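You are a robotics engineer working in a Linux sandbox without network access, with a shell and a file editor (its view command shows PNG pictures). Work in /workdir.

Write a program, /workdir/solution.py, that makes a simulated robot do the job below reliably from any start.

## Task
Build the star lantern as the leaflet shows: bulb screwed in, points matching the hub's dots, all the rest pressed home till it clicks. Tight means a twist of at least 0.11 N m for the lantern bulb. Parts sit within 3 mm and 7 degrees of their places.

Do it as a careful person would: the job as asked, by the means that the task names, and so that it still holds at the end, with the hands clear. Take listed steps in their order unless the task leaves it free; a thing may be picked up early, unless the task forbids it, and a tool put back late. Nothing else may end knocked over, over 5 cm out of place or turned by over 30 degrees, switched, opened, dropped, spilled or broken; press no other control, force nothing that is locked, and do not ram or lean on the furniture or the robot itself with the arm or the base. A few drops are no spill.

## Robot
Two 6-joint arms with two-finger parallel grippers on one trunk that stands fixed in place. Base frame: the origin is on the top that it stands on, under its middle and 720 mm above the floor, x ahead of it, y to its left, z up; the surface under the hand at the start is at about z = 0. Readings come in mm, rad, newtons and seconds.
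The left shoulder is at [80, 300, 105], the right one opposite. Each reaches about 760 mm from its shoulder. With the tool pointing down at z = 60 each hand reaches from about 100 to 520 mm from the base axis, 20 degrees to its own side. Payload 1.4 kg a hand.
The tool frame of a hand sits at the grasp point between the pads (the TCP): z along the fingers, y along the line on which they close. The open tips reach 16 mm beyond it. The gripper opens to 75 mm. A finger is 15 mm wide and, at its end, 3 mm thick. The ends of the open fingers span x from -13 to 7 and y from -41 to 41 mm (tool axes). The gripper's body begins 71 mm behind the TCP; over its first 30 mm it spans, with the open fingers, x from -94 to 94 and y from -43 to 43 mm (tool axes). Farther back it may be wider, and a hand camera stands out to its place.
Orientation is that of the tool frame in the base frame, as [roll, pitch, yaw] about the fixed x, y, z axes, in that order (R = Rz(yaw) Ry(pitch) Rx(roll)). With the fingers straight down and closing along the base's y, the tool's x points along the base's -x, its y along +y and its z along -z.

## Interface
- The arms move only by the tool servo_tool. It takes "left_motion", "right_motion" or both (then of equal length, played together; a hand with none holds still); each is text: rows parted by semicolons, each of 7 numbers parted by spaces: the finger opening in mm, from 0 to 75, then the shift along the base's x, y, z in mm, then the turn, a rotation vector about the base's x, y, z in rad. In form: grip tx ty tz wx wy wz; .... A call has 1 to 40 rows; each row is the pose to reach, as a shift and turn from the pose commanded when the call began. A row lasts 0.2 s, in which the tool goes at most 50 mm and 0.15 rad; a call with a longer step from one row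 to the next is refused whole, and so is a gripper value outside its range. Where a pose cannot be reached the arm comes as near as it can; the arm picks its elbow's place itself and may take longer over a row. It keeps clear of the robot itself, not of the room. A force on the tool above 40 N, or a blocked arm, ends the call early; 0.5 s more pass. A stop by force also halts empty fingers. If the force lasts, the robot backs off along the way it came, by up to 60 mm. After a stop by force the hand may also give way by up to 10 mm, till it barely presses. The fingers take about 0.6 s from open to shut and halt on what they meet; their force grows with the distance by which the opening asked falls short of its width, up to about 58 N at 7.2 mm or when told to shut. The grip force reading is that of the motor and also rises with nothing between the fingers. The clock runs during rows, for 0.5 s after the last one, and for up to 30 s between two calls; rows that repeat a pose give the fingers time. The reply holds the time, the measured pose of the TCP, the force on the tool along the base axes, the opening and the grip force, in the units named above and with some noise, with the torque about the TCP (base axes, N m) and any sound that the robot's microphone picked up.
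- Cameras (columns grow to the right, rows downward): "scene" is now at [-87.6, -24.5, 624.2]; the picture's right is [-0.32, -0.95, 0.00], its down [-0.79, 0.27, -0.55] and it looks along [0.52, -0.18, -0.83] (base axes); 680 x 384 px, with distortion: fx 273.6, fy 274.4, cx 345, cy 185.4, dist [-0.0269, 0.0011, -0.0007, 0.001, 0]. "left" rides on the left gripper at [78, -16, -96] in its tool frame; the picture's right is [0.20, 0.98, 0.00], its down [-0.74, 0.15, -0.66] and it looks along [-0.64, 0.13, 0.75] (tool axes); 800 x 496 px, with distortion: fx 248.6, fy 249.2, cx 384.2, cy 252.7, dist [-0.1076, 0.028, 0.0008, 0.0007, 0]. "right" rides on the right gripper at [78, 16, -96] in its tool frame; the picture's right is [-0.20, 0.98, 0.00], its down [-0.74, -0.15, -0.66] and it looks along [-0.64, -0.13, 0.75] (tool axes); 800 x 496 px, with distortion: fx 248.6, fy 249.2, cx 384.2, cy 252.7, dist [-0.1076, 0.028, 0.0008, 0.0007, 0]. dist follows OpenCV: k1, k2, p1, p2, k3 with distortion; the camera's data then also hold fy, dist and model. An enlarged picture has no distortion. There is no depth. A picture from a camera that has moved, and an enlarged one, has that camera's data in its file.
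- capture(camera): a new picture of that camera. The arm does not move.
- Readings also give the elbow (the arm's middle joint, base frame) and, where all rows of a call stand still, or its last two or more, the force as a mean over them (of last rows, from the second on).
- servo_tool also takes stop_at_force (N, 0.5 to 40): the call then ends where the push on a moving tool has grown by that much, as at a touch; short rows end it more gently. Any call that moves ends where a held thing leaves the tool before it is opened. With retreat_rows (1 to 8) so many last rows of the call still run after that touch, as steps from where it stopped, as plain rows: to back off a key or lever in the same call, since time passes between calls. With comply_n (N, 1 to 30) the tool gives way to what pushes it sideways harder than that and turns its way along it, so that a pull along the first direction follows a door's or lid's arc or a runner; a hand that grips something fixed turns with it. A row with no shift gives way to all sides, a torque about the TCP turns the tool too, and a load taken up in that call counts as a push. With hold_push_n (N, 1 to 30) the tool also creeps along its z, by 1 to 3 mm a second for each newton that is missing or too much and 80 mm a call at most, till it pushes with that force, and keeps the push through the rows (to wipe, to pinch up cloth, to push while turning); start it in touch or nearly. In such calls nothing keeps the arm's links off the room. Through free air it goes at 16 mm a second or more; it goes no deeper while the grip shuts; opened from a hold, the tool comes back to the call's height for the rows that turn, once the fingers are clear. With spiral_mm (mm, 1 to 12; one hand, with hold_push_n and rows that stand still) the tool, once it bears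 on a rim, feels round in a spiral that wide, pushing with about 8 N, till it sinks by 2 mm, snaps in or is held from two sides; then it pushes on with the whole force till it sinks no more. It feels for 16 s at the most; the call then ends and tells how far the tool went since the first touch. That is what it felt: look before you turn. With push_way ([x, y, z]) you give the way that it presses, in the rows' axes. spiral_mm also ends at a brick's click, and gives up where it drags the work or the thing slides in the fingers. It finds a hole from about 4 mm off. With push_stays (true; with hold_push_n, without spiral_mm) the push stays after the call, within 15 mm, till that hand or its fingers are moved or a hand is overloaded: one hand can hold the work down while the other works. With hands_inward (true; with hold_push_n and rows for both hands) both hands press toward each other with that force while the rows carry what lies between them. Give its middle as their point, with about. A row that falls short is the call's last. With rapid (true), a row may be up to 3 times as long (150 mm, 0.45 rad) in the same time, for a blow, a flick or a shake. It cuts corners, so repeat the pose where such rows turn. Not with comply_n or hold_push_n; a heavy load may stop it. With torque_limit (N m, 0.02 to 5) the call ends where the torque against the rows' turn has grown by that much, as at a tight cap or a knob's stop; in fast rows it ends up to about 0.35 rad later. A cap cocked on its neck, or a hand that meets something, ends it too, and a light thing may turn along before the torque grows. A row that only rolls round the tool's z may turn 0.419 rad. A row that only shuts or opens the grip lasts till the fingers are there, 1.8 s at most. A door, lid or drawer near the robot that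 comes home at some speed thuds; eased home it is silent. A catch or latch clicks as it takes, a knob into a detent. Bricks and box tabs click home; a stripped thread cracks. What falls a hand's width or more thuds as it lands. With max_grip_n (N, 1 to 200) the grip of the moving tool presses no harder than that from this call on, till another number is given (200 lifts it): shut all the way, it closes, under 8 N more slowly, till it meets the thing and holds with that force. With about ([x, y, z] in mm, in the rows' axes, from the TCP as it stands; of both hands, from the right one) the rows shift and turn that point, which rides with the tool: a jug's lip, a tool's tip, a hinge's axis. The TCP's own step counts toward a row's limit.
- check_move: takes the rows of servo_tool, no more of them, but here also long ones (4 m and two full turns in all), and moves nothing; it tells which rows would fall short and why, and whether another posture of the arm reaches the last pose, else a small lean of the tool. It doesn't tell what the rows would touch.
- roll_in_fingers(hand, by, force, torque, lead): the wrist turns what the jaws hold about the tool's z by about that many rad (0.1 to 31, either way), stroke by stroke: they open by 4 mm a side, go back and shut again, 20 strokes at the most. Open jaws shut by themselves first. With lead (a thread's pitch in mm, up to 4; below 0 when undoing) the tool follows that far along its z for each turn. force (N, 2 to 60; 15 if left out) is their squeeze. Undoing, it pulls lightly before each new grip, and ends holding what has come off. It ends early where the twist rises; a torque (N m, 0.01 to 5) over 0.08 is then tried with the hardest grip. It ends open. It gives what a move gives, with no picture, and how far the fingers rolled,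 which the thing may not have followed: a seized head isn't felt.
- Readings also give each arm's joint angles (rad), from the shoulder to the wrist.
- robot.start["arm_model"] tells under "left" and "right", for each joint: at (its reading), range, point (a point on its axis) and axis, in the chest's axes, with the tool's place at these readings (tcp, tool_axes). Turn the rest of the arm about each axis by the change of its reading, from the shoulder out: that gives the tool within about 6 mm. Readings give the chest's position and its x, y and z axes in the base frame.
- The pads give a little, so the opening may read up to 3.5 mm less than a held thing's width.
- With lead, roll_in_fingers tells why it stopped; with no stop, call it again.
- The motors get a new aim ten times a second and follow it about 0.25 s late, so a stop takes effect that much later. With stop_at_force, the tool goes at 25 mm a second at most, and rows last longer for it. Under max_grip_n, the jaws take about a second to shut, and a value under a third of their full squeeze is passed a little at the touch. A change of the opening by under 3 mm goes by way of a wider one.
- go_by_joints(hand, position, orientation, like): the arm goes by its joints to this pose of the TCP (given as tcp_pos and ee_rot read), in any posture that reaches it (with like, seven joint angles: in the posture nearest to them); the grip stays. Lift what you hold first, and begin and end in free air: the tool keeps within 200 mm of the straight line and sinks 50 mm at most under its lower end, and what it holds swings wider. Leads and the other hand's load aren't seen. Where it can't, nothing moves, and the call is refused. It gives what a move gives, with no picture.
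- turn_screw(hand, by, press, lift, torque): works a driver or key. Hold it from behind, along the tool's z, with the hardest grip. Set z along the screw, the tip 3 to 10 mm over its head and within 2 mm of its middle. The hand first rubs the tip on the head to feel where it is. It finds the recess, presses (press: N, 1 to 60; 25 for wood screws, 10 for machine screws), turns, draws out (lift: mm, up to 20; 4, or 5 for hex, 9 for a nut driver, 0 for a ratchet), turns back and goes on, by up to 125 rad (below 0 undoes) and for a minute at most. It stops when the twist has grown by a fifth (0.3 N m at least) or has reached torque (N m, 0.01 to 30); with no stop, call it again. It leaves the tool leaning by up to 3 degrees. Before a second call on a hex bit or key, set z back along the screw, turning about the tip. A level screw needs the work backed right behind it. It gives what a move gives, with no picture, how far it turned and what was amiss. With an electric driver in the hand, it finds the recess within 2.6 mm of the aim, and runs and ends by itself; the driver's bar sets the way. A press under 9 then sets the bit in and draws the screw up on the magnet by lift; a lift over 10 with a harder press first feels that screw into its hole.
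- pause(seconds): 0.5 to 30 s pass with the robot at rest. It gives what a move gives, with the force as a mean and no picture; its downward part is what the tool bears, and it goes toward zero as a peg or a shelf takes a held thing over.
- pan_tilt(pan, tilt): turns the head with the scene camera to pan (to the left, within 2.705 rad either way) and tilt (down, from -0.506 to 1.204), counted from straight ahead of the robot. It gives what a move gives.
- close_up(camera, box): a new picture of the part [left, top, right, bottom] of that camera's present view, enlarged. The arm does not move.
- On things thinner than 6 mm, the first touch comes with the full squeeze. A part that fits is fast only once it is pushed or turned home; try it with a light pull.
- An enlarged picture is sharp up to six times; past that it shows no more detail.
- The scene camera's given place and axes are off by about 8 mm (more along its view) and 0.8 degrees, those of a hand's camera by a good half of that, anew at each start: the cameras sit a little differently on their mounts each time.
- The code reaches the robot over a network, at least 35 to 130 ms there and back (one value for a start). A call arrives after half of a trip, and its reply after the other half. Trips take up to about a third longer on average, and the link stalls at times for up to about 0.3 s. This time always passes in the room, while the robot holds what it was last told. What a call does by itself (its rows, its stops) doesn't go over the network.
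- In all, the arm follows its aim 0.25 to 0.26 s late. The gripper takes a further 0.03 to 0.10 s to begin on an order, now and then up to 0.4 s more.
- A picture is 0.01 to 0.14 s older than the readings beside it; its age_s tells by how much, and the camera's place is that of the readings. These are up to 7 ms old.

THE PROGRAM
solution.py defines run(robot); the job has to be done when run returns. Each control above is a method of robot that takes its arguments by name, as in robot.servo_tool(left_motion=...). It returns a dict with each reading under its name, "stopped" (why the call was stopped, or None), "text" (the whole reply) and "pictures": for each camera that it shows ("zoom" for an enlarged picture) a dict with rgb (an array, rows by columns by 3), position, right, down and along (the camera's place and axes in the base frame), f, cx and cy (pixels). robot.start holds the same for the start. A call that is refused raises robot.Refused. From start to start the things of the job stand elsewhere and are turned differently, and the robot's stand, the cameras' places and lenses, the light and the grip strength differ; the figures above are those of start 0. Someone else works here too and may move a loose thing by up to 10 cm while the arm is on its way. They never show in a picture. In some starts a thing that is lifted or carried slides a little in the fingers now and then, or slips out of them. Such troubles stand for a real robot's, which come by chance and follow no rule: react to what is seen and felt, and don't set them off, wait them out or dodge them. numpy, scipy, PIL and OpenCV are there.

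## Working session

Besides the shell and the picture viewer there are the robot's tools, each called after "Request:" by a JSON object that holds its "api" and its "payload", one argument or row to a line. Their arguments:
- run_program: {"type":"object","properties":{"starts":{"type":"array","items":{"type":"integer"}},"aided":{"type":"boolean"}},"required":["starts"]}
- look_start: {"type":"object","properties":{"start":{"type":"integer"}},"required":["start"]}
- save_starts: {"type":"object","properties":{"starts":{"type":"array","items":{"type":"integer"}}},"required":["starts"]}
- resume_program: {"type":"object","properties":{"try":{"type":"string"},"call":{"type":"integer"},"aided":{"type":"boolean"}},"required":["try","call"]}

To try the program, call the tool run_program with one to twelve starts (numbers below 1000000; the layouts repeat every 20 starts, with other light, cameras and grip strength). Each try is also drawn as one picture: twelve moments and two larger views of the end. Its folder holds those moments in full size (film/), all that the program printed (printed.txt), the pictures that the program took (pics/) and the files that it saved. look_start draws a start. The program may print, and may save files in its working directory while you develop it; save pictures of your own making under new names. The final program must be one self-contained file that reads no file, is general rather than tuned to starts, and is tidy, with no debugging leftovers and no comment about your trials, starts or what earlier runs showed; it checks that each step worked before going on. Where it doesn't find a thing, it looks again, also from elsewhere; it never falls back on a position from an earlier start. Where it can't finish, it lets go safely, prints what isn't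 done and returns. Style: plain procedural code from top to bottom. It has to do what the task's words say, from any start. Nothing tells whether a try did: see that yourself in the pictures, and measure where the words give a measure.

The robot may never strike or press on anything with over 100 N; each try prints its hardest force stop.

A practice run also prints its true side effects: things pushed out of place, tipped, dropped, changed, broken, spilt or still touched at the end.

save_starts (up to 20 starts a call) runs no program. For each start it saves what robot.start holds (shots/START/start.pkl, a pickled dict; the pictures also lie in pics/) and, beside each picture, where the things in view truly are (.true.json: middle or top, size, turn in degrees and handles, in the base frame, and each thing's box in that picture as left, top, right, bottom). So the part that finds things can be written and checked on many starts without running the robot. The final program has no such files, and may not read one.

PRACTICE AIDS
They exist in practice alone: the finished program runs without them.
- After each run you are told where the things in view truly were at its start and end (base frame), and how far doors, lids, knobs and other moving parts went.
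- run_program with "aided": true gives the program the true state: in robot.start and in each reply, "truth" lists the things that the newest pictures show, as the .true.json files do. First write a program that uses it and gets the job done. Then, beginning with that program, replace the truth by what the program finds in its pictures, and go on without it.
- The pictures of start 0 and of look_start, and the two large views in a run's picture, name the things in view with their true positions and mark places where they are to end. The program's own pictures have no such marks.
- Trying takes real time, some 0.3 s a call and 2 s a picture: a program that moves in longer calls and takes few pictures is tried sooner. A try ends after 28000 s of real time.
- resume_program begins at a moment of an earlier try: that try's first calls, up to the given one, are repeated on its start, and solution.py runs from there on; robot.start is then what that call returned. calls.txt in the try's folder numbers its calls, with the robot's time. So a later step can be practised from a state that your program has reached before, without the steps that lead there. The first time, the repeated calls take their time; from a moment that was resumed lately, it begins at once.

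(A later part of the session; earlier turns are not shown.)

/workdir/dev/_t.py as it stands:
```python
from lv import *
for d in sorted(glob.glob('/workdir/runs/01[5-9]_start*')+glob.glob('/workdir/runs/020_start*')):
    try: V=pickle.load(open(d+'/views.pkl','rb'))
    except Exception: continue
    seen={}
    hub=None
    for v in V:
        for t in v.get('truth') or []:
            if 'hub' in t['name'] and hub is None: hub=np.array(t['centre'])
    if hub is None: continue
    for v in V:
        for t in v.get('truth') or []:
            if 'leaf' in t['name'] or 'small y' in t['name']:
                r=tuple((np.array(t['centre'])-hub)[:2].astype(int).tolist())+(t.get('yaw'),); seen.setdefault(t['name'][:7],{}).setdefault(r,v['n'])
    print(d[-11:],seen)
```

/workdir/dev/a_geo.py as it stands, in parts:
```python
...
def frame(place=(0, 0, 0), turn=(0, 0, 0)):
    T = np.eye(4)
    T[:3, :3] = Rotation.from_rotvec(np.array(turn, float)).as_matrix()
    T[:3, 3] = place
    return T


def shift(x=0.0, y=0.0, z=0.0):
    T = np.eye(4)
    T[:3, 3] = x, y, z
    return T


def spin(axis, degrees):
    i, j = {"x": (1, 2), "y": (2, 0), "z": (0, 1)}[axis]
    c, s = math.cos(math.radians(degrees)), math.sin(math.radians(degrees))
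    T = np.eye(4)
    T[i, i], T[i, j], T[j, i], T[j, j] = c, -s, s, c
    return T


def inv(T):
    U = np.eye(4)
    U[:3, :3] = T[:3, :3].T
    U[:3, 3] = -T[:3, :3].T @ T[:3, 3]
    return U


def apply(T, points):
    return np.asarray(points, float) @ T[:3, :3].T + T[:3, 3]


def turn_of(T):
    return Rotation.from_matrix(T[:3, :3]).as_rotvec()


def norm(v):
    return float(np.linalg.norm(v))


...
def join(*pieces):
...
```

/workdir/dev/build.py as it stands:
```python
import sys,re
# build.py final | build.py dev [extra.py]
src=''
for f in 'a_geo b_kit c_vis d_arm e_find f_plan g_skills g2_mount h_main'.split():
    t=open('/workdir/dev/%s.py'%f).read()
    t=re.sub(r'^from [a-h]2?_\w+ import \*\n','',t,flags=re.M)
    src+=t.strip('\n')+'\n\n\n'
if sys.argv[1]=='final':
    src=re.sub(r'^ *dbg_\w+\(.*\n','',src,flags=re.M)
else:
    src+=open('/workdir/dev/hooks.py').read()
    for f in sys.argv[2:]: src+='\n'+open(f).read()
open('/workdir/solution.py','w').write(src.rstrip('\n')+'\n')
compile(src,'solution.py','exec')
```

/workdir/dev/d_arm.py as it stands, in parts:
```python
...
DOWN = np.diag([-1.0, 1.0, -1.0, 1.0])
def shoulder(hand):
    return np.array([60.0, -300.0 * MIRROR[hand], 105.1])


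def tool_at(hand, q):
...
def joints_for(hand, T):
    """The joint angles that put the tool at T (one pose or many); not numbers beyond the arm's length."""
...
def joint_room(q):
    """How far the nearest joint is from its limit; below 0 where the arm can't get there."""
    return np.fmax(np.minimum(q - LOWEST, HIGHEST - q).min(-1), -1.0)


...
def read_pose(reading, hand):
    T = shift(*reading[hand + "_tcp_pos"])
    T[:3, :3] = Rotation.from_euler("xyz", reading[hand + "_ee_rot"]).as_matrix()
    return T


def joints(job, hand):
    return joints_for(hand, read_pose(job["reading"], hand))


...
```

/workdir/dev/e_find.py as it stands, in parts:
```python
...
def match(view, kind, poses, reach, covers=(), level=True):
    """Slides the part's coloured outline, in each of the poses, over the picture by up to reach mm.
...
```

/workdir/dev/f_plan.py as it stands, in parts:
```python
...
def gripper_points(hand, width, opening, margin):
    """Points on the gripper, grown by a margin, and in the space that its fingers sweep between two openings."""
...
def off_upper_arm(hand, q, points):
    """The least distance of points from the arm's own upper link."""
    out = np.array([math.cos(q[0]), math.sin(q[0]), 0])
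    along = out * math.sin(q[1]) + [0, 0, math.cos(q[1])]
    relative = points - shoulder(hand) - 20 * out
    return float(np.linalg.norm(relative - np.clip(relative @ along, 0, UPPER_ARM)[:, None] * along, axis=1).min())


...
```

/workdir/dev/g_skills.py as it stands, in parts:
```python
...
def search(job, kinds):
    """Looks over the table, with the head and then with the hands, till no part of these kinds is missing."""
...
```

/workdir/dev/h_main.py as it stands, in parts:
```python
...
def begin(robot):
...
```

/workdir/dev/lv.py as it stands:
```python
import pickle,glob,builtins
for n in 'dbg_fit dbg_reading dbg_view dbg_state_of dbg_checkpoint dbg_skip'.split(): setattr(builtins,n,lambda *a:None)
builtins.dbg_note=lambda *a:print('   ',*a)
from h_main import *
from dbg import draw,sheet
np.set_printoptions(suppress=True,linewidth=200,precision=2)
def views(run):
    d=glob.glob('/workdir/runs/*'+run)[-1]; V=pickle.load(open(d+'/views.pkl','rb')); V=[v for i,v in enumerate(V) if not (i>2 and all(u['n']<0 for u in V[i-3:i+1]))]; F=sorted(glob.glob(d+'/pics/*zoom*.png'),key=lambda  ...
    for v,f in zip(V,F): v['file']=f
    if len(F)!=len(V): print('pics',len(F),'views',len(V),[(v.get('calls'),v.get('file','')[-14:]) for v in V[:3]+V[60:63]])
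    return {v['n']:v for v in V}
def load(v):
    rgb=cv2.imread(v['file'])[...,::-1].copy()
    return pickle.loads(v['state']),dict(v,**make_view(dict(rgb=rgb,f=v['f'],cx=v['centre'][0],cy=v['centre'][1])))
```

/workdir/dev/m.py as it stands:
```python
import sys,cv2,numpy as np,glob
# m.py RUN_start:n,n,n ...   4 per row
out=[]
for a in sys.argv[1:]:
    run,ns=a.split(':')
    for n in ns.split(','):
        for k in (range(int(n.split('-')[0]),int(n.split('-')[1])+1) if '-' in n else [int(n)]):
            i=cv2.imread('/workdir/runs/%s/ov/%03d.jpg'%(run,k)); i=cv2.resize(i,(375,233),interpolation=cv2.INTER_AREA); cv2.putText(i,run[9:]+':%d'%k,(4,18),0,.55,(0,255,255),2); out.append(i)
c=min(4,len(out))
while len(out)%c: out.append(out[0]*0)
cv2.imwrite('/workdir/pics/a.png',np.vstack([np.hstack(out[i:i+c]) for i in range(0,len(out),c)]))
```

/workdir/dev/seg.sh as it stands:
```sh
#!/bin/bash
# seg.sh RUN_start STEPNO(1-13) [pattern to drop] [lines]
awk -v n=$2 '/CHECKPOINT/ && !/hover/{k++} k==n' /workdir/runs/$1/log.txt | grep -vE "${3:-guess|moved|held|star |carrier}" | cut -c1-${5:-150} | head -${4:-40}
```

```bash
cd /workdir; grep -l "leaflet" shots/19/pics/*.true.json shots/2/pics/*.true.json; python3 - <<'EOF'
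import json,glob
for s in (19,2,8):
  for f in glob.glob('/workdir/shots/%d/pics/*.true.json'%s):
    t=json.load(open(f)); t=t if isinstance(t,list) else t.get('things',t)
    print(s,f[-22:],[(x['name'][:7],x['centre']) for x in t if 'leaf' in x['name']])
EOF
sed -n 1,12p runs/020_start19/log.txt | cut -c1-200; grep -c . runs/020_start19/calls.txt; grep TEXT runs/020_start19/log.txt | head -5 | cut -c1-250
```

```text
19 cs/000_scene.true.json []
19 cs/000_right.true.json []
19 ics/000_left.true.json []
2 cs/000_scene.true.json []
2 cs/000_right.true.json []
2 ics/000_left.true.json []
8 cs/000_scene.true.json [('star la', [553.0, -510.0, 133.0])]
8 cs/000_right.true.json [('star la', [553.0, -510.0, 133.0])]
8 ics/000_left.true.json [('star la', [553.0, -510.0, 133.0])]
[3 1s p2]    guess hub score 0.82 quality 0.66 sure 0.74 [ 275.6 -193.3   19. ] [0.01 0.   1.  ]
[3 1s p2]    guess hub score 0.78 quality 0.53 sure 0.64 [ 286.3 -196.8   19.2] [-0.01 -0.01  1.  ]
[7 4s p5]    guess dome score 0.93 quality 0.93 sure 0.93 [ 358.8 -602.4   35.6] [0.03 0.13 0.99]
[8 4s p6]    guess yellow point score 0.50 quality 0.15 sure 0.27 [ 321.9 -351.2   24.2] [0.04 0.04 1.  ]
[8 4s p6]    guess yellow point score 0.48 quality 0.13 sure 0.25 [ 312.9 -354.1   26.6] [0.02 0.15 0.99]
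[9 4s p7]    guess tassel score 0.77 quality 0.87 sure 0.82 [  61.2 -501.6   11.5] [ 0.04 -0.17  0.99]
[9 4s p7]    guess tassel score 0.79 quality 0.86 sure 0.82 [  61.1 -501.4   11.7] [ 0.04 -0.1   0.99]
[9 4s p7]    guess tassel score 0.78 quality 0.83 sure 0.81 [  60.1 -498.2   16.2] [ 0.13  0.91 -0.4 ]
[9 4s p7]    guess tassel score 0.75 quality 0.65 sure 0.70 [  62.2 -502.5    9.7] [0.14 0.91 0.38]
[9 4s p7]    guess tassel score 0.76 quality 0.62 sure 0.68 [  61.4 -501.9   11.1] [ 0.05 -0.44  0.9 ]
[9 4s p7]    guess tassel score 0.76 quality 0.49 sure 0.61 [  60.2 -499.3   17.3] [ 0.08  0.56 -0.82]
[10 4s p8]    guess tassel score 0.77 quality 0.82 sure 0.79 [  94.7 -565.7   10.4] [0.07 0.17 0.98]
731
[193 281s p67] TEXT None heard: snap [-0.2, -0.2, 0.5] [-2.8, 0.0, 8.2]
[222 316s p77] TEXT None heard: snap [0.5, -0.3, -0.7] [-1.4, -0.8, 9.1]
[424 591s p146] TEXT None heard: snap [0.9, 0.8, 0.5] [3.4, 1.4, 1.4]
[452 626s p156] TEXT None heard: snap [0.6, 1.0, 1.8] [-0.3, -0.1, 5.1]
[565 774s p198] TEXT None heard: snap [1.4, 0.3, -0.2] [0.4, -2.4, 12.2]
```

```bash
cd /workdir; python3 - <<'EOF'
import cv2,numpy as np,glob
a=[cv2.resize(cv2.imread(f),(750,440)) for f in ('runs/021_start19/pics/000_scene.png','shots/8/pics/000_scene.png','runs/021_start19/pics/000_right.png','shots/8/pics/000_right.png')]
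cv2.imwrite('pics/a.png',np.vstack([np.hstack(a[:2]),np.hstack(a[2:])]))
EOF
```

```text
(no output)
```

View /workdir/pics/a.png

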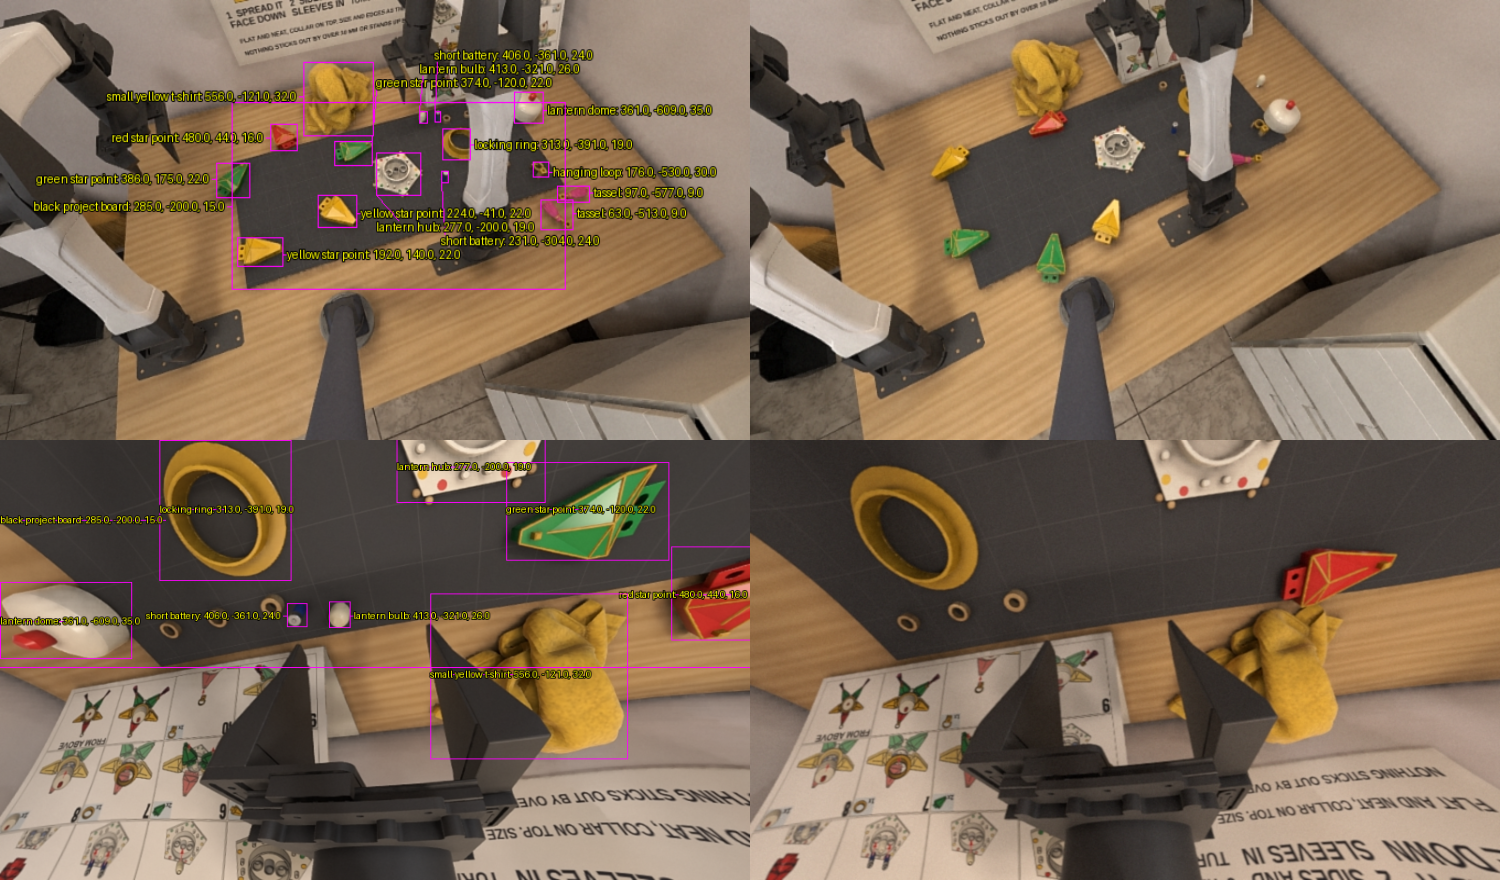

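```bash
cd /workdir/dev; ./seg.sh 020_start21 4 'guess|carrier|star |moved' 70 170; echo; ./seg.sh 020_start36 3 'guess|carrier|star |moved' 50 170
```

```text
[224 315s p72] CHECKPOINT red point real 672
[224 315s p72] PLAN red point right (54, 0, 180, 0) 0 6.1 False [ 145. -394.   -0.] [0. 0. 1.]
[226 320s p73] seen from above red point [1.7 0.2 0.7] [ 0.5 -0.8  0.1] 0.02937543049559642 0
[228 321s p74] approach 24 quality 0.79 off [-1.2  0.  -0.3]
[230 323s p75] approach 0 quality 0.79 off [-1.  -0.2 -0.2]
[231 325s p75] gripped red point 53.1 27.6
[233 326s p76] held red point 0.80 [-0.5 -0.4 -0.6] [-0.4  0.3 -0. ]
[235 332s p77] held red point 0.77 [ 0.  0. -0.] [ 0.  0. -0.]
[236 332s p77] TEXT None right hand out of reach, approached as far as the arm can: row 1 (row 1: the arm would meet the robot's body; short by 11.0 mm and 0.0 rad) [0.0,
[237 333s p77] TEXT None right hand out of reach, approached as far as the arm can: row 1 (row 1: the arm would meet the robot's body; short by 12.0 mm and 0.0 rad) [-0.3
[241 337s p78] PLAN red point right (54, 0, 0, 0) 0 1.1 True [ 438. -194.    9.] [0. 0. 1.]
[244 346s p79] seen from above red point [-1.5 -2.7 -0.2] [ 0.6 -0.1 -0.1] 0.021353869712045562 0
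[245 346s p79] TEXT None right hand out of reach, approached as far as the arm can: row 1 (row 1: the arm would meet the robot's body; short by 9.0 mm and 0.0 rad) [0.3, 
[246 348s p79] PLAN red point right (54, 0, 0, 0) 0 6.1 True [ 438. -194.    9.] [0. 0. 1.]
[248 350s p80] seen from above red point [ 0.4  0.6 -0.1] [0.1 0.4 0.1] 5.010969277276358 0
[249 350s p80] TEXT None right hand out of reach, approached as far as the arm can: row 1 (row 1: the arm would meet the robot's body; short by 10.0 mm and 0.0 rad) [-0.5
[250 352s p80] PLAN red point right (54, 0, 180, 0) 6 7.2 False [ 156. -405.   -0.] [0. 0. 1.]
[252 357s p80] TEXT None right hand out of reach, approached as far as the arm can: row 16 (row 16: the arm would meet the robot's body; short by 10.0 mm and 0.0 rad) [0.
[252 361s p80] no way right [-1.16859569 -0.47775458  2.38705142  1.39356424  1.56756082  1.58285333] False
[252 361s p80] PLAN red point right (54, 0, 0, 0) 0 11.1 True [ 438. -194.    9.] [0. 0. 1.]
[254 371s p80] late [-0.029  0.001  0.013 -0.016 -0.02  -0.039]
[256 372s p81] seen from above red point [-1.   0.4  0.2] [-0.   0.3  0.1] 10.013426624926728 0
[257 372s p81] TEXT None right hand out of reach, approached as far as the arm can: row 1 (row 1: the arm would meet the robot's body; short by 12.0 mm and 0.0 rad) [1.1,
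[258 374s p81] PLAN red point right (54, 0, 0, 33) 0 11.2 False [ 156. -405.   -0.] [0. 0. 1.]
[260 377s p82] seen from above red point [ 1.3 -2.4  0.2] [-0.7 -0.5  0.2] 2.682533137815212 1.5
[262 379s p83] approach 24 quality 0.82 off [-0.9 -1.1 -0.8]
[266 382s p84] approach 0 quality 0.80 off [-1.9 -0.9 -0. ]
[267 383s p84] gripped red point 53.3 29.4
[269 385s p85] held red point 0.77 [-0.2 -0.4  0.2] [ 0.1 -0.   0.8]
[271 387s p86] held red point 0.75 [ 0. -0. -0.] [-0. -0.  0.]
[277 394s p87] PLAN red point right (54, 0, 0, 0) 0 1.1 True [ 438. -194.    9.] [0. 0. 1.]
[279 397s p88] seen from above red point [-1.5  3.  -0.1] [ 0.4  0.6 -0.2] 0.016296195827055597 0
[280 397s p88] TEXT None right hand out of reach, approached as far as the arm can: row 2 (row 2: the arm would meet the robot's body; short by 4.0 mm and 0.0 rad) [0.2, 
[281 400s p88] PLAN red point right (54, 0, 0, 0) 0 6.1 True [ 438. -194.    9.] [0. 0. 1.]
[283 401s p89] seen from above red point [ 0.9 -0.1  0.2] [-0.2  0.   0.4] 5.022615209430029 0
[284 401s p89] TEXT None right hand out of reach, approached as far as the arm can: row 2 (row 2: the arm would meet the robot's body; short by 7.0 mm and 0.0 rad) [0.4, 
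[285 403s p89] PLAN red point right (54, 0, 180, 0) 0 6.1 False [ 184. -355.   -0.] [0. 0. 1.]
[288 412s p90] seen from above red point [ 0.3  1.1 -0. ] [-0.1 -0.2 -0.3] 0.02438574985062853 0
[292 415s p91] approach 24 quality 0.81 off [-0.3 -0.   0.4]
[293 415s p91] TEXT None right hand out of reach, approached as far as the arm can: row 2 (row 2: the arm would meet the robot's body; short by 11.0 mm and 0.0 rad) [0.4,
[294 417s p91] PLAN red point right (54, 0, 0, 24) 6 9.6 False [ 184. -355.   -0.] [0. 0. 1.]
[295 417s p91] TEXT None right hand out of reach, approached as far as the arm can: row 14 (row 14: the arm would meet the robot's body; short by 2.0 mm and 0.122 rad) [0
[295 422s p91] no way right [-0.06253205 -0.23535881  2.38425618  1.35084022  1.90039433 -1.04515117] False
[295 422s p91] PLAN red point right (54, 0, 180, 33) 0 10.7 False [ 145. -514.   -0.] [0. 0. 1.]
[296 426s p91] late [-0.021  0.031  0.004  0.014  0.007 -0.045]
[298 427s p92] seen from above red point [1.7 1.6 0.8] [-0.3  0.8  0.4] 2.2786268562897116 0
[301 429s p93] approach 24 quality 0.79 off [-0.1  0.8 -0.1]
[302 429s p93] TEXT None right hand out of reach, approached as far as the arm can: row 2 (row 2: the arm would meet the robot's body; short by 11.0 mm and 0.0 rad) [0.2,
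[303 432s p93] PLAN red point right (54, 0, 180, -24) 0 9.1 False [ 424. -435.    9.] [0. 0. 1.]
[305 435s p94] seen from above red point [-1.9 -3.6 -0.7] [-0.1 -1.6  0.2] 6.49486680428457 0
[306 435s p94] TEXT None right hand out of reach, approached as far as the arm can: row 1 (row 1: the arm would meet the robot's body; short by 8.0 mm and 0.017 rad) [0.2
[307 438s p94] PLAN red point right (54, 0, 180, 0) 0 11.1 False [ 184. -355.   -0.] [0. 0. 1.]
[309 440s p95] seen from above red point [ 0.9  2.4 -0.3] [ 0.4  0.4 -0.4] 5.026295780180934 0
[311 442s p96] approach 24 quality 0.80 off [-0.6 -0.7 -0.4]
[312 442s p96] TEXT None right hand out of reach, approached as far as the arm can: row 1 (row 1: the arm would meet the robot's body; short by 9.0 mm and 0.0 rad) [0.0, 
[313 444s p96] PLAN red point right (54, 0, 0, 0) -6 13.4 True [ 438. -194.    9.] [0. 0. 1.]
[316 453s p97] seen from above red point [-1.8 -2.3 -0. ] [ 0.  -0.  -0.2] 10.26000108977316 1.5
[317 453s p97] TEXT None right hand out of reach, approached as far as the arm can: row 1 (row 1: the arm would meet the robot's body; short by 19.0 mm and 0.035 rad) [0.
[318 456s p97] PLAN red point right (35, 0, 180, 0) 0 14.1 False [ 396. -485.    9.] [0. 0. 1.]
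[321 465s p98] seen from above red point [ 0.7  1.4 -0.1] [ 0.  -0.4  0. ] 0.0292828656935137 0
[323 466s p99] approach 24 quality 0.79 off [ 0.7  0.6 -1. ]
[325 467s p100] approach 0 quality 0.74 off [-0.2  0.7 -0.6]
[326 469s p100] gripped red point 35.7 27.7
[328 470s p101] held red point 0.72 [-1.5 -0.2 -0.4] [-1.3  0.3  0.1]
[329 473s p101] late [-0.009  0.007 -0.002  0.025  0.008 -0.016]
[331 474s p102] held red point 0.74 [ 0.  0. -0.] [ 0. -0. -0.]
[337 481s p103] PLAN red point right (54, 0, 0, 0) 0 1.1 True [ 438. -194.    9.] [0. 0. 1.]
[340 488s p104] seen from above red point [1.2 0.8 0.5] [-0.1  0.8 -0.1] 0.03387171922171052 0
[344 491s p105] approach 24 quality 0.70 off [ 0.6 -1.7 -1.9]
[346 492s p106] approach 0 quality 0.67 off [ 0.6 -0.1  0.5]

[179 257s p57] CHECKPOINT battery real 565
[179 257s p57] PLAN battery right (12, 0, 0, -90) 0 21.5 False [303.   7.  15.] [-1.  0.  0.]
[183 261s p60] seen from above battery [  2.8 -67.1   1. ] [ 13.2  -5.2 175.8] inf 0
[183 261s p60] PLAN battery right (12, 0, 0, 50) 0 21.8 False [310.  20.   9.] [0. 0. 1.]
[185 264s p61] seen from above battery [ 1.8 -4.1  0.1] [ 0.7 -0.  -0. ] 6.867560316189708 4
[188 267s p62] approach 12 quality 0.30 off [-5.3 -1.8  5. ]
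[191 269s p63] approach 0 quality 0.42 off [ 4.8 -1.4 -2.2]
[194 271s p64] approach 0 quality 0.33 off [-5.6 -2.1  5.9]
[197 273s p65] approach 0 quality 0.49 off [ 4.7  0.7 -4.3]
[198 275s p65] PLAN battery right (12, 0, 0, -50) 0 14.6 False [310.  20.   9.] [0. 0. 1.]
[201 282s p66] seen from above battery [ -0.2 -33.5  -2.7] [  32.9   26.6 -169.8] inf 0
[201 282s p66] PLAN battery right (12, 0, 0, -90) 0 31.4 False [303.   7.  15.] [-1.  0.  0.]
[203 289s p66] late [ 0.009 -0.021  0.042 -0.034  0.014 -0.004]
[205 290s p67] seen from above battery [-3.9 -2.6  0.1] [ 1.4 -0.   0.6] 6.370468700669873 4
[209 293s p68] approach 13 quality 0.69 off [-1.2 -1.6  0.7]
[213 296s p69] approach 0 quality 0.65 off [ 1.6 -0.7  2.5]
[215 296s p70] approach 0 quality 0.67 off [-4.9 -2.   4.7]
[219 299s p71] approach 0 quality 0.62 off [-3.9 -1.9  3.8]
[221 302s p71] PLAN battery right (12, 0, 0, -90) 0 36.4 False [303.   7.  15.] [-1.  0.  0.]
[223 303s p72] seen from above battery [-1.6  0.8  0.2] [3. 0. 0.] 11.352782406333032 4
[226 305s p73] approach 13 quality 0.66 off [ 0.8 -1.6  0.8]
[228 306s p74] approach 0 quality 0.61 off [1.6 0.6 1.6]
[229 308s p74] gripped battery 10.8 29.4
[231 309s p75] held battery 0.75 [-1.1 -0.3  0.6] [  0.6 -12.3  -1.2]
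[231 309s p75] no way right [ 0.94416109  1.06057229  0.62935026  1.5551917   1.56837754 -0.02653041] True
[231 309s p75] no way right [ 0.94416109  1.06057229  0.62935026  1.5551917   1.56837754 -0.02653041] True
[239 318s p76] PLAN battery right (12, 0, 0, -90) 0 36.5 False [303.   7.  15.] [-1.  0.  0.]
[241 320s p77] seen from above battery [ 1.3 -0.3 -0. ] [-0.  -0.   0.1] 11.413660587932139 4
[244 322s p78] approach 13 quality 0.68 off [3.8 0.  1.6]
[248 325s p79] approach 0 quality 0.63 off [-0.2 -1.5  1.9]
[250 326s p80] approach 0 quality 0.62 off [-1.5 -1.5  0.4]
[251 327s p80] gripped battery 10.8 29.5
[253 328s p81] held battery 0.69 [ 0.1 -0.1  0.6] [-3.3 -0.6  0.4]
[256 338s p82] held battery 0.83 [ 0. -0.  0.] [-0. -0.  0.]
[263 346s p83] PLAN battery left (12, 0, 0, 50) 0 21.1 False [310.  20.   9.] [0. 0. 1.]
[267 358s p84] seen from above battery [-0.6 -2.8  0.6] [ 4.7 -2.7  0.4] 6.0675904143654655 4
[270 360s p85] approach 12 quality 0.80 off [ 0.2 -1.   0.2]
[272 361s p86] approach 0 quality 0.78 off [ 0.5 -0.9  0.7]
[273 362s p86] gripped battery 10.6 29.0
[275 363s p87] held battery 0.80 [-1.7  0.2  0.4] [0.  0.4 0.1]
[276 368s p87] late [ 0.005 -0.017  0.023 -0.027 -0.002 -0.017]
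[278 368s p88] held battery 0.58 [-0. -0. -0.] [ 0. -0. -0.]
[285 376s p89] PLAN battery right (12, 0, 0, 0) 0 1.5 True [374. -86.  14.] [0. 0. 1.]
[289 388s p90] seen from above battery [-2.9  3.4  0. ] [0.4 0.1 0. ] 0.042107439981700454 0
[293 391s p91] approach 15 quality 0.72 off [-0.5 -1.  -2.8]
[295 392s p92] approach 0 quality 0.70 off [ 0.9 -0.9  0.8]
[296 394s p92] gripped battery 10.8 26.7
[298 395s p93] held battery 0.77 [-0.8 -0.3 -3.5] [-1.1  0.2 -0. ]
[300 398s p94] held battery 0.79 [ 0. -0.  0.] [-0. -0.  0.]
[300 398s p94] CHECKPOINT hover battery real 824
```

```bash
cd /workdir/dev; python3 m.py 020_start36:58-75; ./r <<'EOF'
from lv import *
import re
V=views('020_start36')
for n in range(57,76): print(n,[(t['centre'],t['tilt'],t['yaw']) for t in V[n]['truth'] if 'batt' in t['name'] and t['tilt']>30])
out=[]
for d in sorted(glob.glob('/workdir/runs/019_start*')+glob.glob('/workdir/runs/020_start*')):
    V={v['n']:v for v in pickle.load(open(d+'/views.pkl','rb'))}
    L=open(d+'/log.txt').read().splitlines()
    for l in L:
        m=re.match(r'\[\d+ \d+s p(\d+)\] gripped (\w+)',l)
        if m:
            v=V[int(m.group(1))]; T=tool_at(v['camera'],v['joints']); out.append((round(norm((T[:3,3]-shoulder(v['camera']))[:2])),m.group(2),d[-11:]))
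    k=sum('robot\'s body' in l for l in L)
    if k: print(d[-11:],k)
print(sorted(out)[:14])
EOF
```

```text
57 [([460.0, -499.0, 6.0], 90, -180.0)]
58 [([463.0, -583.0, 6.0], 90, -179.0)]
59 [([463.0, -584.0, 6.0], 90, -179.0)]
60 [([463.0, -584.0, 6.0], 90, -179.0)]
61 [([463.0, -584.0, 6.0], 90, -179.0)]
62 [([463.0, -584.0, 6.0], 90, -179.0)]
63 [([462.0, -584.0, 6.0], 90, -179.0)]
64 [([462.0, -584.0, 6.0], 90, -179.0)]
65 [([462.0, -584.0, 6.0], 90, -179.0)]
66 [([462.0, -584.0, 6.0], 90, -179.0)]
67 [([462.0, -584.0, 6.0], 90, -179.0)]
68 [([462.0, -584.0, 6.0], 90, -179.0)]
69 [([462.0, -584.0, 6.0], 90, -179.0)]
70 [([462.0, -584.0, 6.0], 90, -179.0)]
71 [([462.0, -584.0, 6.0], 90, -179.0)]
72 [([462.0, -584.0, 6.0], 90, -179.0)]
73 [([462.0, -584.0, 6.0], 90, -179.0)]
74 [([462.0, -584.0, 6.0], 90, -179.0)]
75 [([463.0, -585.0, 51.0], 90, -178.0)]
/019_start7 2
020_start18 2
020_start21 14
020_start28 8
[(101, 'tassel', '/019_start4'), (121, 'red', '020_start21'), (125, 'red', '020_start21'), (129, 'tassel', '/019_start0'), (132, 'tassel', '020_start10'), (132, 'yellow', '020_start18'), (133, 'bulb', '/019_start1'), (133, 'bulb', '020_start21'), (135, 'bulb', '/019_start3'), (135, 'yellow', '/019_start2'), (136, 'tassel', '020_start12'), (137, 'tassel', '/019_start2'), (138, 'yellow', '/019_start7'), (146, 'dome', '019_start11')]
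```

View /workdir/pics/a.png

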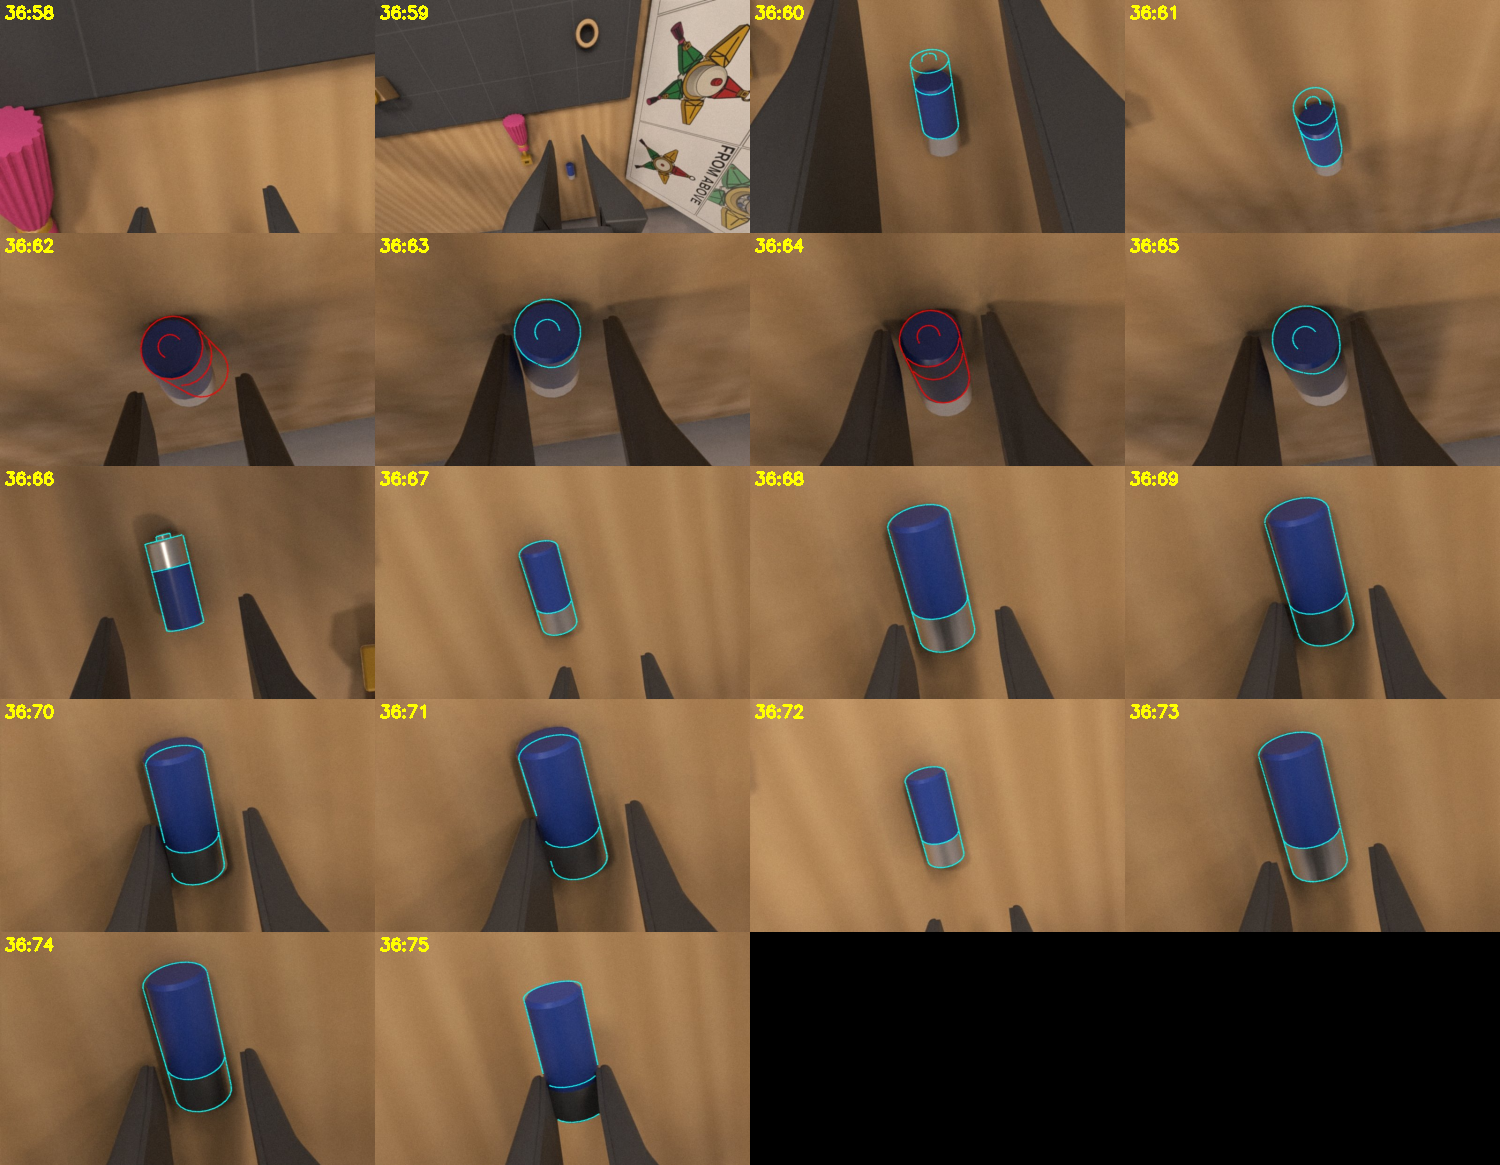

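```bash
cd /workdir/dev; cat > e8.py <<'EOF'
def dev_run(robot):
    job = begin(robot)
    rng = np.random.default_rng(0)
    out = []
    hand = "right"
    origin = read_pose(job["reading"], hand)
    while len(out) < 700:
        r, a = rng.uniform(70, 210), rng.uniform(-1.5, 1.2)
        T = shift(*(shoulder(hand) * [1, 1, 0] + [r * math.cos(a), r * math.sin(a), rng.uniform(15, 110)])) @ frame(turn=np.r_[rng.normal(0, 0.35, 2), 0]) @ spin("z", rng.uniform(-180, 180)) @ DOWN
        q = joints_for(hand, T)
        if joint_room(q) < 0.04: continue
        q0 = joints(job, hand)
        mid = np.r_[q[0], q0[1:5], q[5]]
        rows = []
        for k in list(np.linspace(q0, mid, 4)[1:]) + list(np.linspace(mid, q, 4)[1:]):
            U = tool_at(hand, k)
            rows.append(" ".join("%.4f" % v for v in (60, *(U[:3, 3] - origin[:3, 3]), *turn_of(U @ inv(origin)))))
        try:
            text = robot.check_move(right_motion=";".join(rows))["text"]
        except robot.Refused as e:
            text = "REFUSED " + str(e)
        out.append((q, text))
    pickle.dump(out, open("self.pkl", "wb"))
    print(out[0][1]); print(out[1][1])
EOF
python3 build.py dev e8.py
```

```text
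(no output)
```

Request:
{"api": "run_program", "payload": {
  "starts": [3],
  "aided": true
}}

```text
start 3: the program ran to its end; ended at 64 s after 700 calls; force stops 0; side effects: none; picture: runs/022_start3/film.png
truly, at the start (base frame, mm): red star point middle [477.0, 24.0, 22.0], turned -78.0 degrees; yellow star point middle [503.0, -298.0, 22.0], turned 175.0 degrees; yellow star point middle [266.0, 144.0, 22.0], turned 77.0 degrees; green star point middle [448.0, 236.0, 13.0], turned -16.0 degrees; green star point middle [282.0, -64.0, 22.0], turned 113.0 degrees; lantern bulb middle [194.0, -306.0, 17.0], turned 11.0 degrees; short battery middle [329.0, -541.0, 24.0], turned -18.0 degrees; locking ring middle [222.0, -203.0, 19.0], turned -94.0 degrees; lantern dome middle [404.0, -411.0, 39.0], turned 84.0 degrees; tassel middle [359.0, -335.0, 18.0], turned 80.0 degrees; tassel middle [190.0, -537.0, 9.0], turned -127.0 degrees; hanging loop middle [276.0, -530.0, 30.0], turned -90.0 degrees; lantern hub middle [377.0, -200.0, 19.0], turned -90.0 degrees; black project board middle [385.0, -200.0, 15.0], turned -90.0 degrees; small yellow t-shirt middle [656.0, -121.0, 32.0], its own corners (two of the hem, then the upper outer ends) [[577.0, -125.0, 1.0], [649.0, -117.0, 1.0], [705.0, -219.0, 1.0], [601.0, -44.0, 1.0]], the middle of its top edge [740.0, -144.0, 5.0], 21% lying open; star lantern leaflet middle [653.0, -510.0, 133.0], turned -90.0 degrees
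truly, at the end (base frame, mm): red star point middle [477.0, 24.0, 22.0], turned -78.0 degrees; yellow star point middle [503.0, -298.0, 22.0], turned 175.0 degrees; yellow star point middle [266.0, 144.0, 22.0], turned 77.0 degrees; green star point middle [448.0, 236.0, 13.0], turned -16.0 degrees; green star point middle [282.0, -64.0, 22.0], turned 113.0 degrees; lantern bulb middle [194.0, -306.0, 17.0], turned 11.0 degrees; short battery middle [329.0, -541.0, 24.0], turned -18.0 degrees; locking ring middle [222.0, -203.0, 19.0], turned -94.0 degrees; lantern dome middle [404.0, -411.0, 39.0], turned 84.0 degrees; tassel middle [359.0, -335.0, 18.0], turned 80.0 degrees; tassel middle [190.0, -537.0, 9.0], turned -127.0 degrees; hanging loop middle [276.0, -530.0, 30.0], turned -90.0 degrees; lantern hub middle [377.0, -200.0, 19.0], turned -90.0 degrees; black project board middle [385.0, -200.0, 15.0], turned -90.0 degrees; small yellow t-shirt middle [656.0, -121.0, 32.0], its own corners (two of the hem, then the upper outer ends) [[577.0, -125.0, 1.0], [649.0, -117.0, 1.0], [705.0, -219.0, 1.0], [601.0, -44.0, 1.0]], the middle of its top edge [740.0, -144.0, 5.0], 21% lying open; star lantern leaflet middle [653.0, -510.0, 133.0], turned -90.0 degrees
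right hand would fall short: row 6 (row 6: joint 6 at its end (1 is at the shoulder); short by 26.0 mm and 1.641 rad; no clear posture reaches the last pose from here; it does with the tool turned by [-0.175, 0.157, -0.122] rad about the base axes)
every row is in reach
```

```bash
cd /workdir/dev; ./r <<'EOF'
from lv import *
import re,collections
R=pickle.load(open('/workdir/runs/022_start3/self.pkl','rb'))
print(collections.Counter(re.sub(r'[-\d.]+','N',t)[:90] for q,t in R).most_common(8))
ok=[q for q,t in R if t.startswith('every')]; bad=[(q,t) for q,t in R if "row 6: the arm would meet" in t]
print(len(ok),len(bad))
def feats(q):
    T=tool_at('right',q); S=shoulder('right'); f=[]
    P=apply(T,gripper_points('right',60,60,0))
    f.append(off_upper_arm('right',q,P))
    f.append(np.linalg.norm((P-S)[P[:,2]<150][:,:2],axis=1).min() if (P[:,2]<150).any() else 300)
    f.append(norm((T[:3,3]-S)[:2])); f.append(T[2,3]); f+=list(q[1:])
    out=np.array([math.cos(q[0]),math.sin(q[0]),0]); f.append(T[:3,0]@out)
    return f
A=np.array([feats(q) for q in ok]); B=np.array([feats(q) for q,t in bad])
print(np.percentile(A,[0,2,10,50,100],axis=0)); print(np.percentile(B,[0,50,90,98,100],axis=0))
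for (q,t),f in list(zip(bad,B))[:25]: print(f,re.search(r'short by (.*?) rad',t).group(1),t[29:45])
EOF
```

```text
[('every row is in reach', 431), ("right hand would fall short: row N (row N: the arm would meet the robot's body; short by N", 241), ('right hand would fall short: row N, N, N, N (row N: joint N at its end (N is at the should', 15), ("right hand would fall short: row N, N, N, N (row N: the arm would meet the robot's body; s", 6), ("right hand would fall short: row N, N, N (row N: the arm would meet the robot's body; shor", 4), ("right hand would fall short: row N, N (row N: the arm would meet the robot's body; short b", 2), ('right hand would fall short: row N (row N: joint N at its end (N is at the shoulder); shor', 1)]
431 241
[[ 14.13  19.26  77.97  15.25  -0.94   1.79   0.3    0.7   -2.    -0.99]
 [ 22.22  47.74  88.32  17.07  -0.76   1.93   0.69   1.06  -1.87  -0.98]
 [ 42.76  61.83 119.28  23.21  -0.6    2.08   0.89   1.22  -1.35  -0.92]
 [ 75.17  99.61 167.06  59.93  -0.19   2.29   1.2    1.57   0.1   -0.65]
 [151.14 199.45 209.58 109.98   0.55   2.95   1.49   2.42   1.96   0.51]]
[[  0.76   1.42  70.73  15.14  -0.96   2.17   0.52   0.63  -2.    -1.  ]
 [ 25.07  38.34 114.82  51.74  -0.49   2.52   1.2    1.56  -0.05  -0.68]
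 [ 48.67  64.33 156.81  87.4   -0.06   2.7    1.41   2.01   1.28   0.03]
 [ 67.54  85.74 184.78 102.56   0.13   2.78   1.46   2.18   1.72   0.36]
 [ 96.41 108.72 199.84 109.55   0.47   2.9    1.49   2.47   1.96   0.46]]
[ 40.92  53.33 111.96  17.69  -0.47   2.62   1.16   1.06  -1.72   0.06] 23.0 mm and 0.035 row 6 (row 6: th
[ 46.01  61.75 117.06  57.78  -0.22   2.48   1.26   1.26   0.87  -0.51] 49.0 mm and 0.087 row 6 (row 6: th
[ 39.47  53.93 126.64  23.62  -0.55   2.68   1.07   1.77  -1.4   -0.16] 21.0 mm and 0.017 row 6 (row 6: th
[ 61.72  88.37 199.84  16.4   -0.85   2.9    0.52   1.6   -1.52  -0.06] 8.0 mm and 0.017 row 6 (row 6: th
[ 37.88  57.1  126.91  19.09  -0.59   2.67   0.92   1.67  -0.75  -0.73] 36.0 mm and 0.017 row 6 (row 6: th
[10.34  9.81 71.39 22.47 -0.76  2.73  1.23  1.66 -0.98 -0.55] 77.0 mm and 0.035 row 6 (row 6: th
[ 39.84  57.11 124.79  60.24  -0.51   2.56   1.21   1.89  -1.04  -0.47] 30.0 mm and 0.035 row 6 (row 6: th
[ 59.28  77.55 141.7   30.52  -0.51   2.57   1.08   1.47  -1.6    0.03] 20.0 mm and 0.0 row 6 (row 6: th
[ 23.07  38.34 101.14  16.15  -0.7    2.69   1.01   1.46  -0.78  -0.7 ] 28.0 mm and 0.017 row 6 (row 6: th
[ 6.53  2.59 85.05 52.49 -0.83  2.67  1.27  2.01 -0.1  -1.  ] 87.0 mm and 0.122 row 6 (row 6: th
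[20.25 30.71 97.16 30.44 -0.43  2.68  1.13  1.23  0.69 -0.7 ] 54.0 mm and 0.07 row 6 (row 6: th
[ 1.74  8.94 93.81 65.91 -0.63  2.59  1.46  1.33  1.43 -0.07] 61.0 mm and 0.07 row 6 (row 6: th
[43.89 59.58 97.37 78.76 -0.25  2.36  1.38  1.42  0.63 -0.73] 12.0 mm and 0.017 row 6 (row 6: th
[ 26.58   6.67 125.77  41.33  -0.43   2.77   1.05   2.47   0.46  -0.95] 97.0 mm and 0.262 row 6 (row 6: th
[ 10.02  92.96 119.75  79.2   -0.45   2.37   1.22   1.73  -0.24  -0.97] 10.0 mm and 0.0 row 6 (row 6: th
[ 3.33  3.4  95.67 69.57 -0.53  2.44  1.23  1.68 -0.06 -1.  ] 35.0 mm and 0.017 row 6 (row 6: th
[  5.     6.66 122.97  55.56  -0.87   2.79   1.33   2.11  -1.13  -0.37] 77.0 mm and 0.122 row 6 (row 6: th
[ 47.85  61.08 102.33  86.15  -0.4    2.31   1.43   1.78   1.14  -0.45] 9.0 mm and 0.017 row 6 (row 6: th
[  3.21   6.26 134.24  17.9   -0.71   2.71   0.81   1.69   0.11  -0.93] 58.0 mm and 0.087 row 6 (row 6: th
[ 31.32  47.32 108.39  56.37  -0.24   2.53   1.23   1.96  -0.59  -0.69] 36.0 mm and 0.07 row 6 (row 6: th
[27.77 36.97 87.13 73.54 -0.73  2.48  1.3   1.64  0.7  -0.76] 22.0 mm and 0.017 row 6 (row 6: th
[ 26.3   34.31 106.14  88.4   -0.58   2.5    1.34   1.15   0.48  -0.86] 27.0 mm and 0.035 row 6 (row 6: th
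[  9.93   8.12 121.08  77.51  -0.6    2.49   1.18   2.04  -0.03  -1.  ] 43.0 mm and 0.07 row 6 (row 6: th
[ 36.86  50.15 126.78  56.64  -0.77   2.56   1.13   1.71   1.17  -0.35] 17.0 mm and 0.017 row 6 (row 6: th
[55.26 60.23 95.25 16.46  0.03  2.42  1.17  1.49 -0.89 -0.59] 13.0 mm and 0.017 row 6 (row 6: th
```

```bash
cd /workdir/dev; ./r <<'EOF'
from lv import *
from scipy.optimize import minimize
R=pickle.load(open('/workdir/runs/022_start3/self.pkl','rb'))
D=[(q,1) for q,t in R if t.startswith('every')]+[(q,-1) for q,t in R if "row 6: the arm would meet" in t]
Q=np.array([d[0] for d in D]); y=np.array([d[1] for d in D]); S=shoulder('right')
T=np.array([tool_at('right',q) for q in Q])
out=np.c_[np.cos(Q[:,0]),np.sin(Q[:,0]),0*Q[:,0]]; along=out*np.sin(Q[:,1:2])+np.c_[0*out[:,:2],np.cos(Q[:,1])]
def clear(p):
    cs=[]
    for x,z,r in p[3:].reshape(-1,3):
        P=T[:,:3]@[x,0,z,1]
        rel=P-S-20*out; cs.append(np.linalg.norm(rel-np.clip((rel*along).sum(1),0,264)[:,None]*along,axis=1)-r)
        rel=P-S; rel[:,2]=np.maximum(0,P[:,2]-p[0]); cs.append(np.linalg.norm(rel,axis=1)-r-p[1])
    return np.min(cs,0)
def loss(p): return np.logaddexp(0,-y*clear(p)/3).mean()
rng=np.random.default_rng(0)
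for init in ([60,10,0, -10,-10,60, -44,-90,90],[60,10,0, -10,-10,60, -44,-90,90,78,-96,60],[60,10,0,-10,-10,60,-44,-90,90,78,-96,60,-44,-166,70]):
    best=min((minimize(loss,np.array(init,float)+rng.normal(0,8,len(init))*(k>0),method='Powell') for k in range(6)),key=lambda r:r.fun)
    c=clear(best.x); print(best.x.round(0),round(best.fun,3),(c*y<0).sum(),np.sort(c[y<0])[-6:].round(),np.sort(c[y>0])[:6].round())
EOF
```

```text
[ 83.  57.   2. -29. -64.  84.  92. -81.  26.] 0.336 63 [20. 21. 21. 25. 30. 46.] [-21. -16. -15. -15. -14. -14.]
[ 86.  46.   2. -13.  35.  27. -32. -64.  94.  87. -82.  39.] 0.332 58 [22. 22. 23. 27. 32. 48.] [-23. -18. -16. -15. -15. -14.]
[  87.   46.    3.  -11.   28.   31.  -33.  -64.   94.   88.  -82.   38.  -56. -241.   94.] 0.326 57 [17. 22. 24. 28. 32. 48.] [-23. -18. -16. -15. -14. -14.]
```

```bash
cd /workdir/dev; cat >> _t.py <<'EOF'
EOF
./r <<'EOF'
from lv import *
from scipy.optimize import minimize
R=pickle.load(open('/workdir/runs/022_start3/self.pkl','rb'))
D=[(q,1) for q,t in R if t.startswith('every')]+[(q,-1) for q,t in R if "row 6: the arm would meet" in t]
D=[d for d in D if off_upper_arm('right',d[0],apply(tool_at('right',d[0]),gripper_points('right',60,60,1)))>36]
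Q=np.array([d[0] for d in D]); y=np.array([d[1] for d in D]); S=shoulder('right'); print(len(y),(y<0).sum())
T=np.array([tool_at('right',q) for q in Q])
def clear(p):
    return np.linalg.norm(T[:,:3]@[p[0],p[1],p[2],1]-S*[1,1,0]-[p[5],0,p[3]],axis=1)-p[4]
def clear2(p):
    return np.min([np.linalg.norm(T[:,:3]@[p[0],s*p[1],p[2],1]-S*[1,1,0]-[p[5],0,p[3]],axis=1)-p[4] for s in (1,-1)],0)
for cl in (clear,clear2):
    r=minimize(lambda p:np.logaddexp(0,-y*cl(p)/4).mean(),[-30,10,-64,60,141,0],method='Powell'); c=cl(r.x)
    print(r.x.round(),r.fun,(c*y<0).sum(),np.sort(c[y<0])[-6:].round(),np.sort(c[y>0])[:6].round())
EOF
```

```text
474 68
[-31.   2. -63.  63. 177. -42.] 0.21875384701665807 37 [12. 12. 15. 18. 20. 21.] [-32. -24. -14. -13. -10.  -9.]
[-31.   5. -62.  62. 171. -40.] 0.21985348090064402 35 [14. 14. 14. 19. 20. 22.] [-31. -21. -13. -13. -12. -12.]
```

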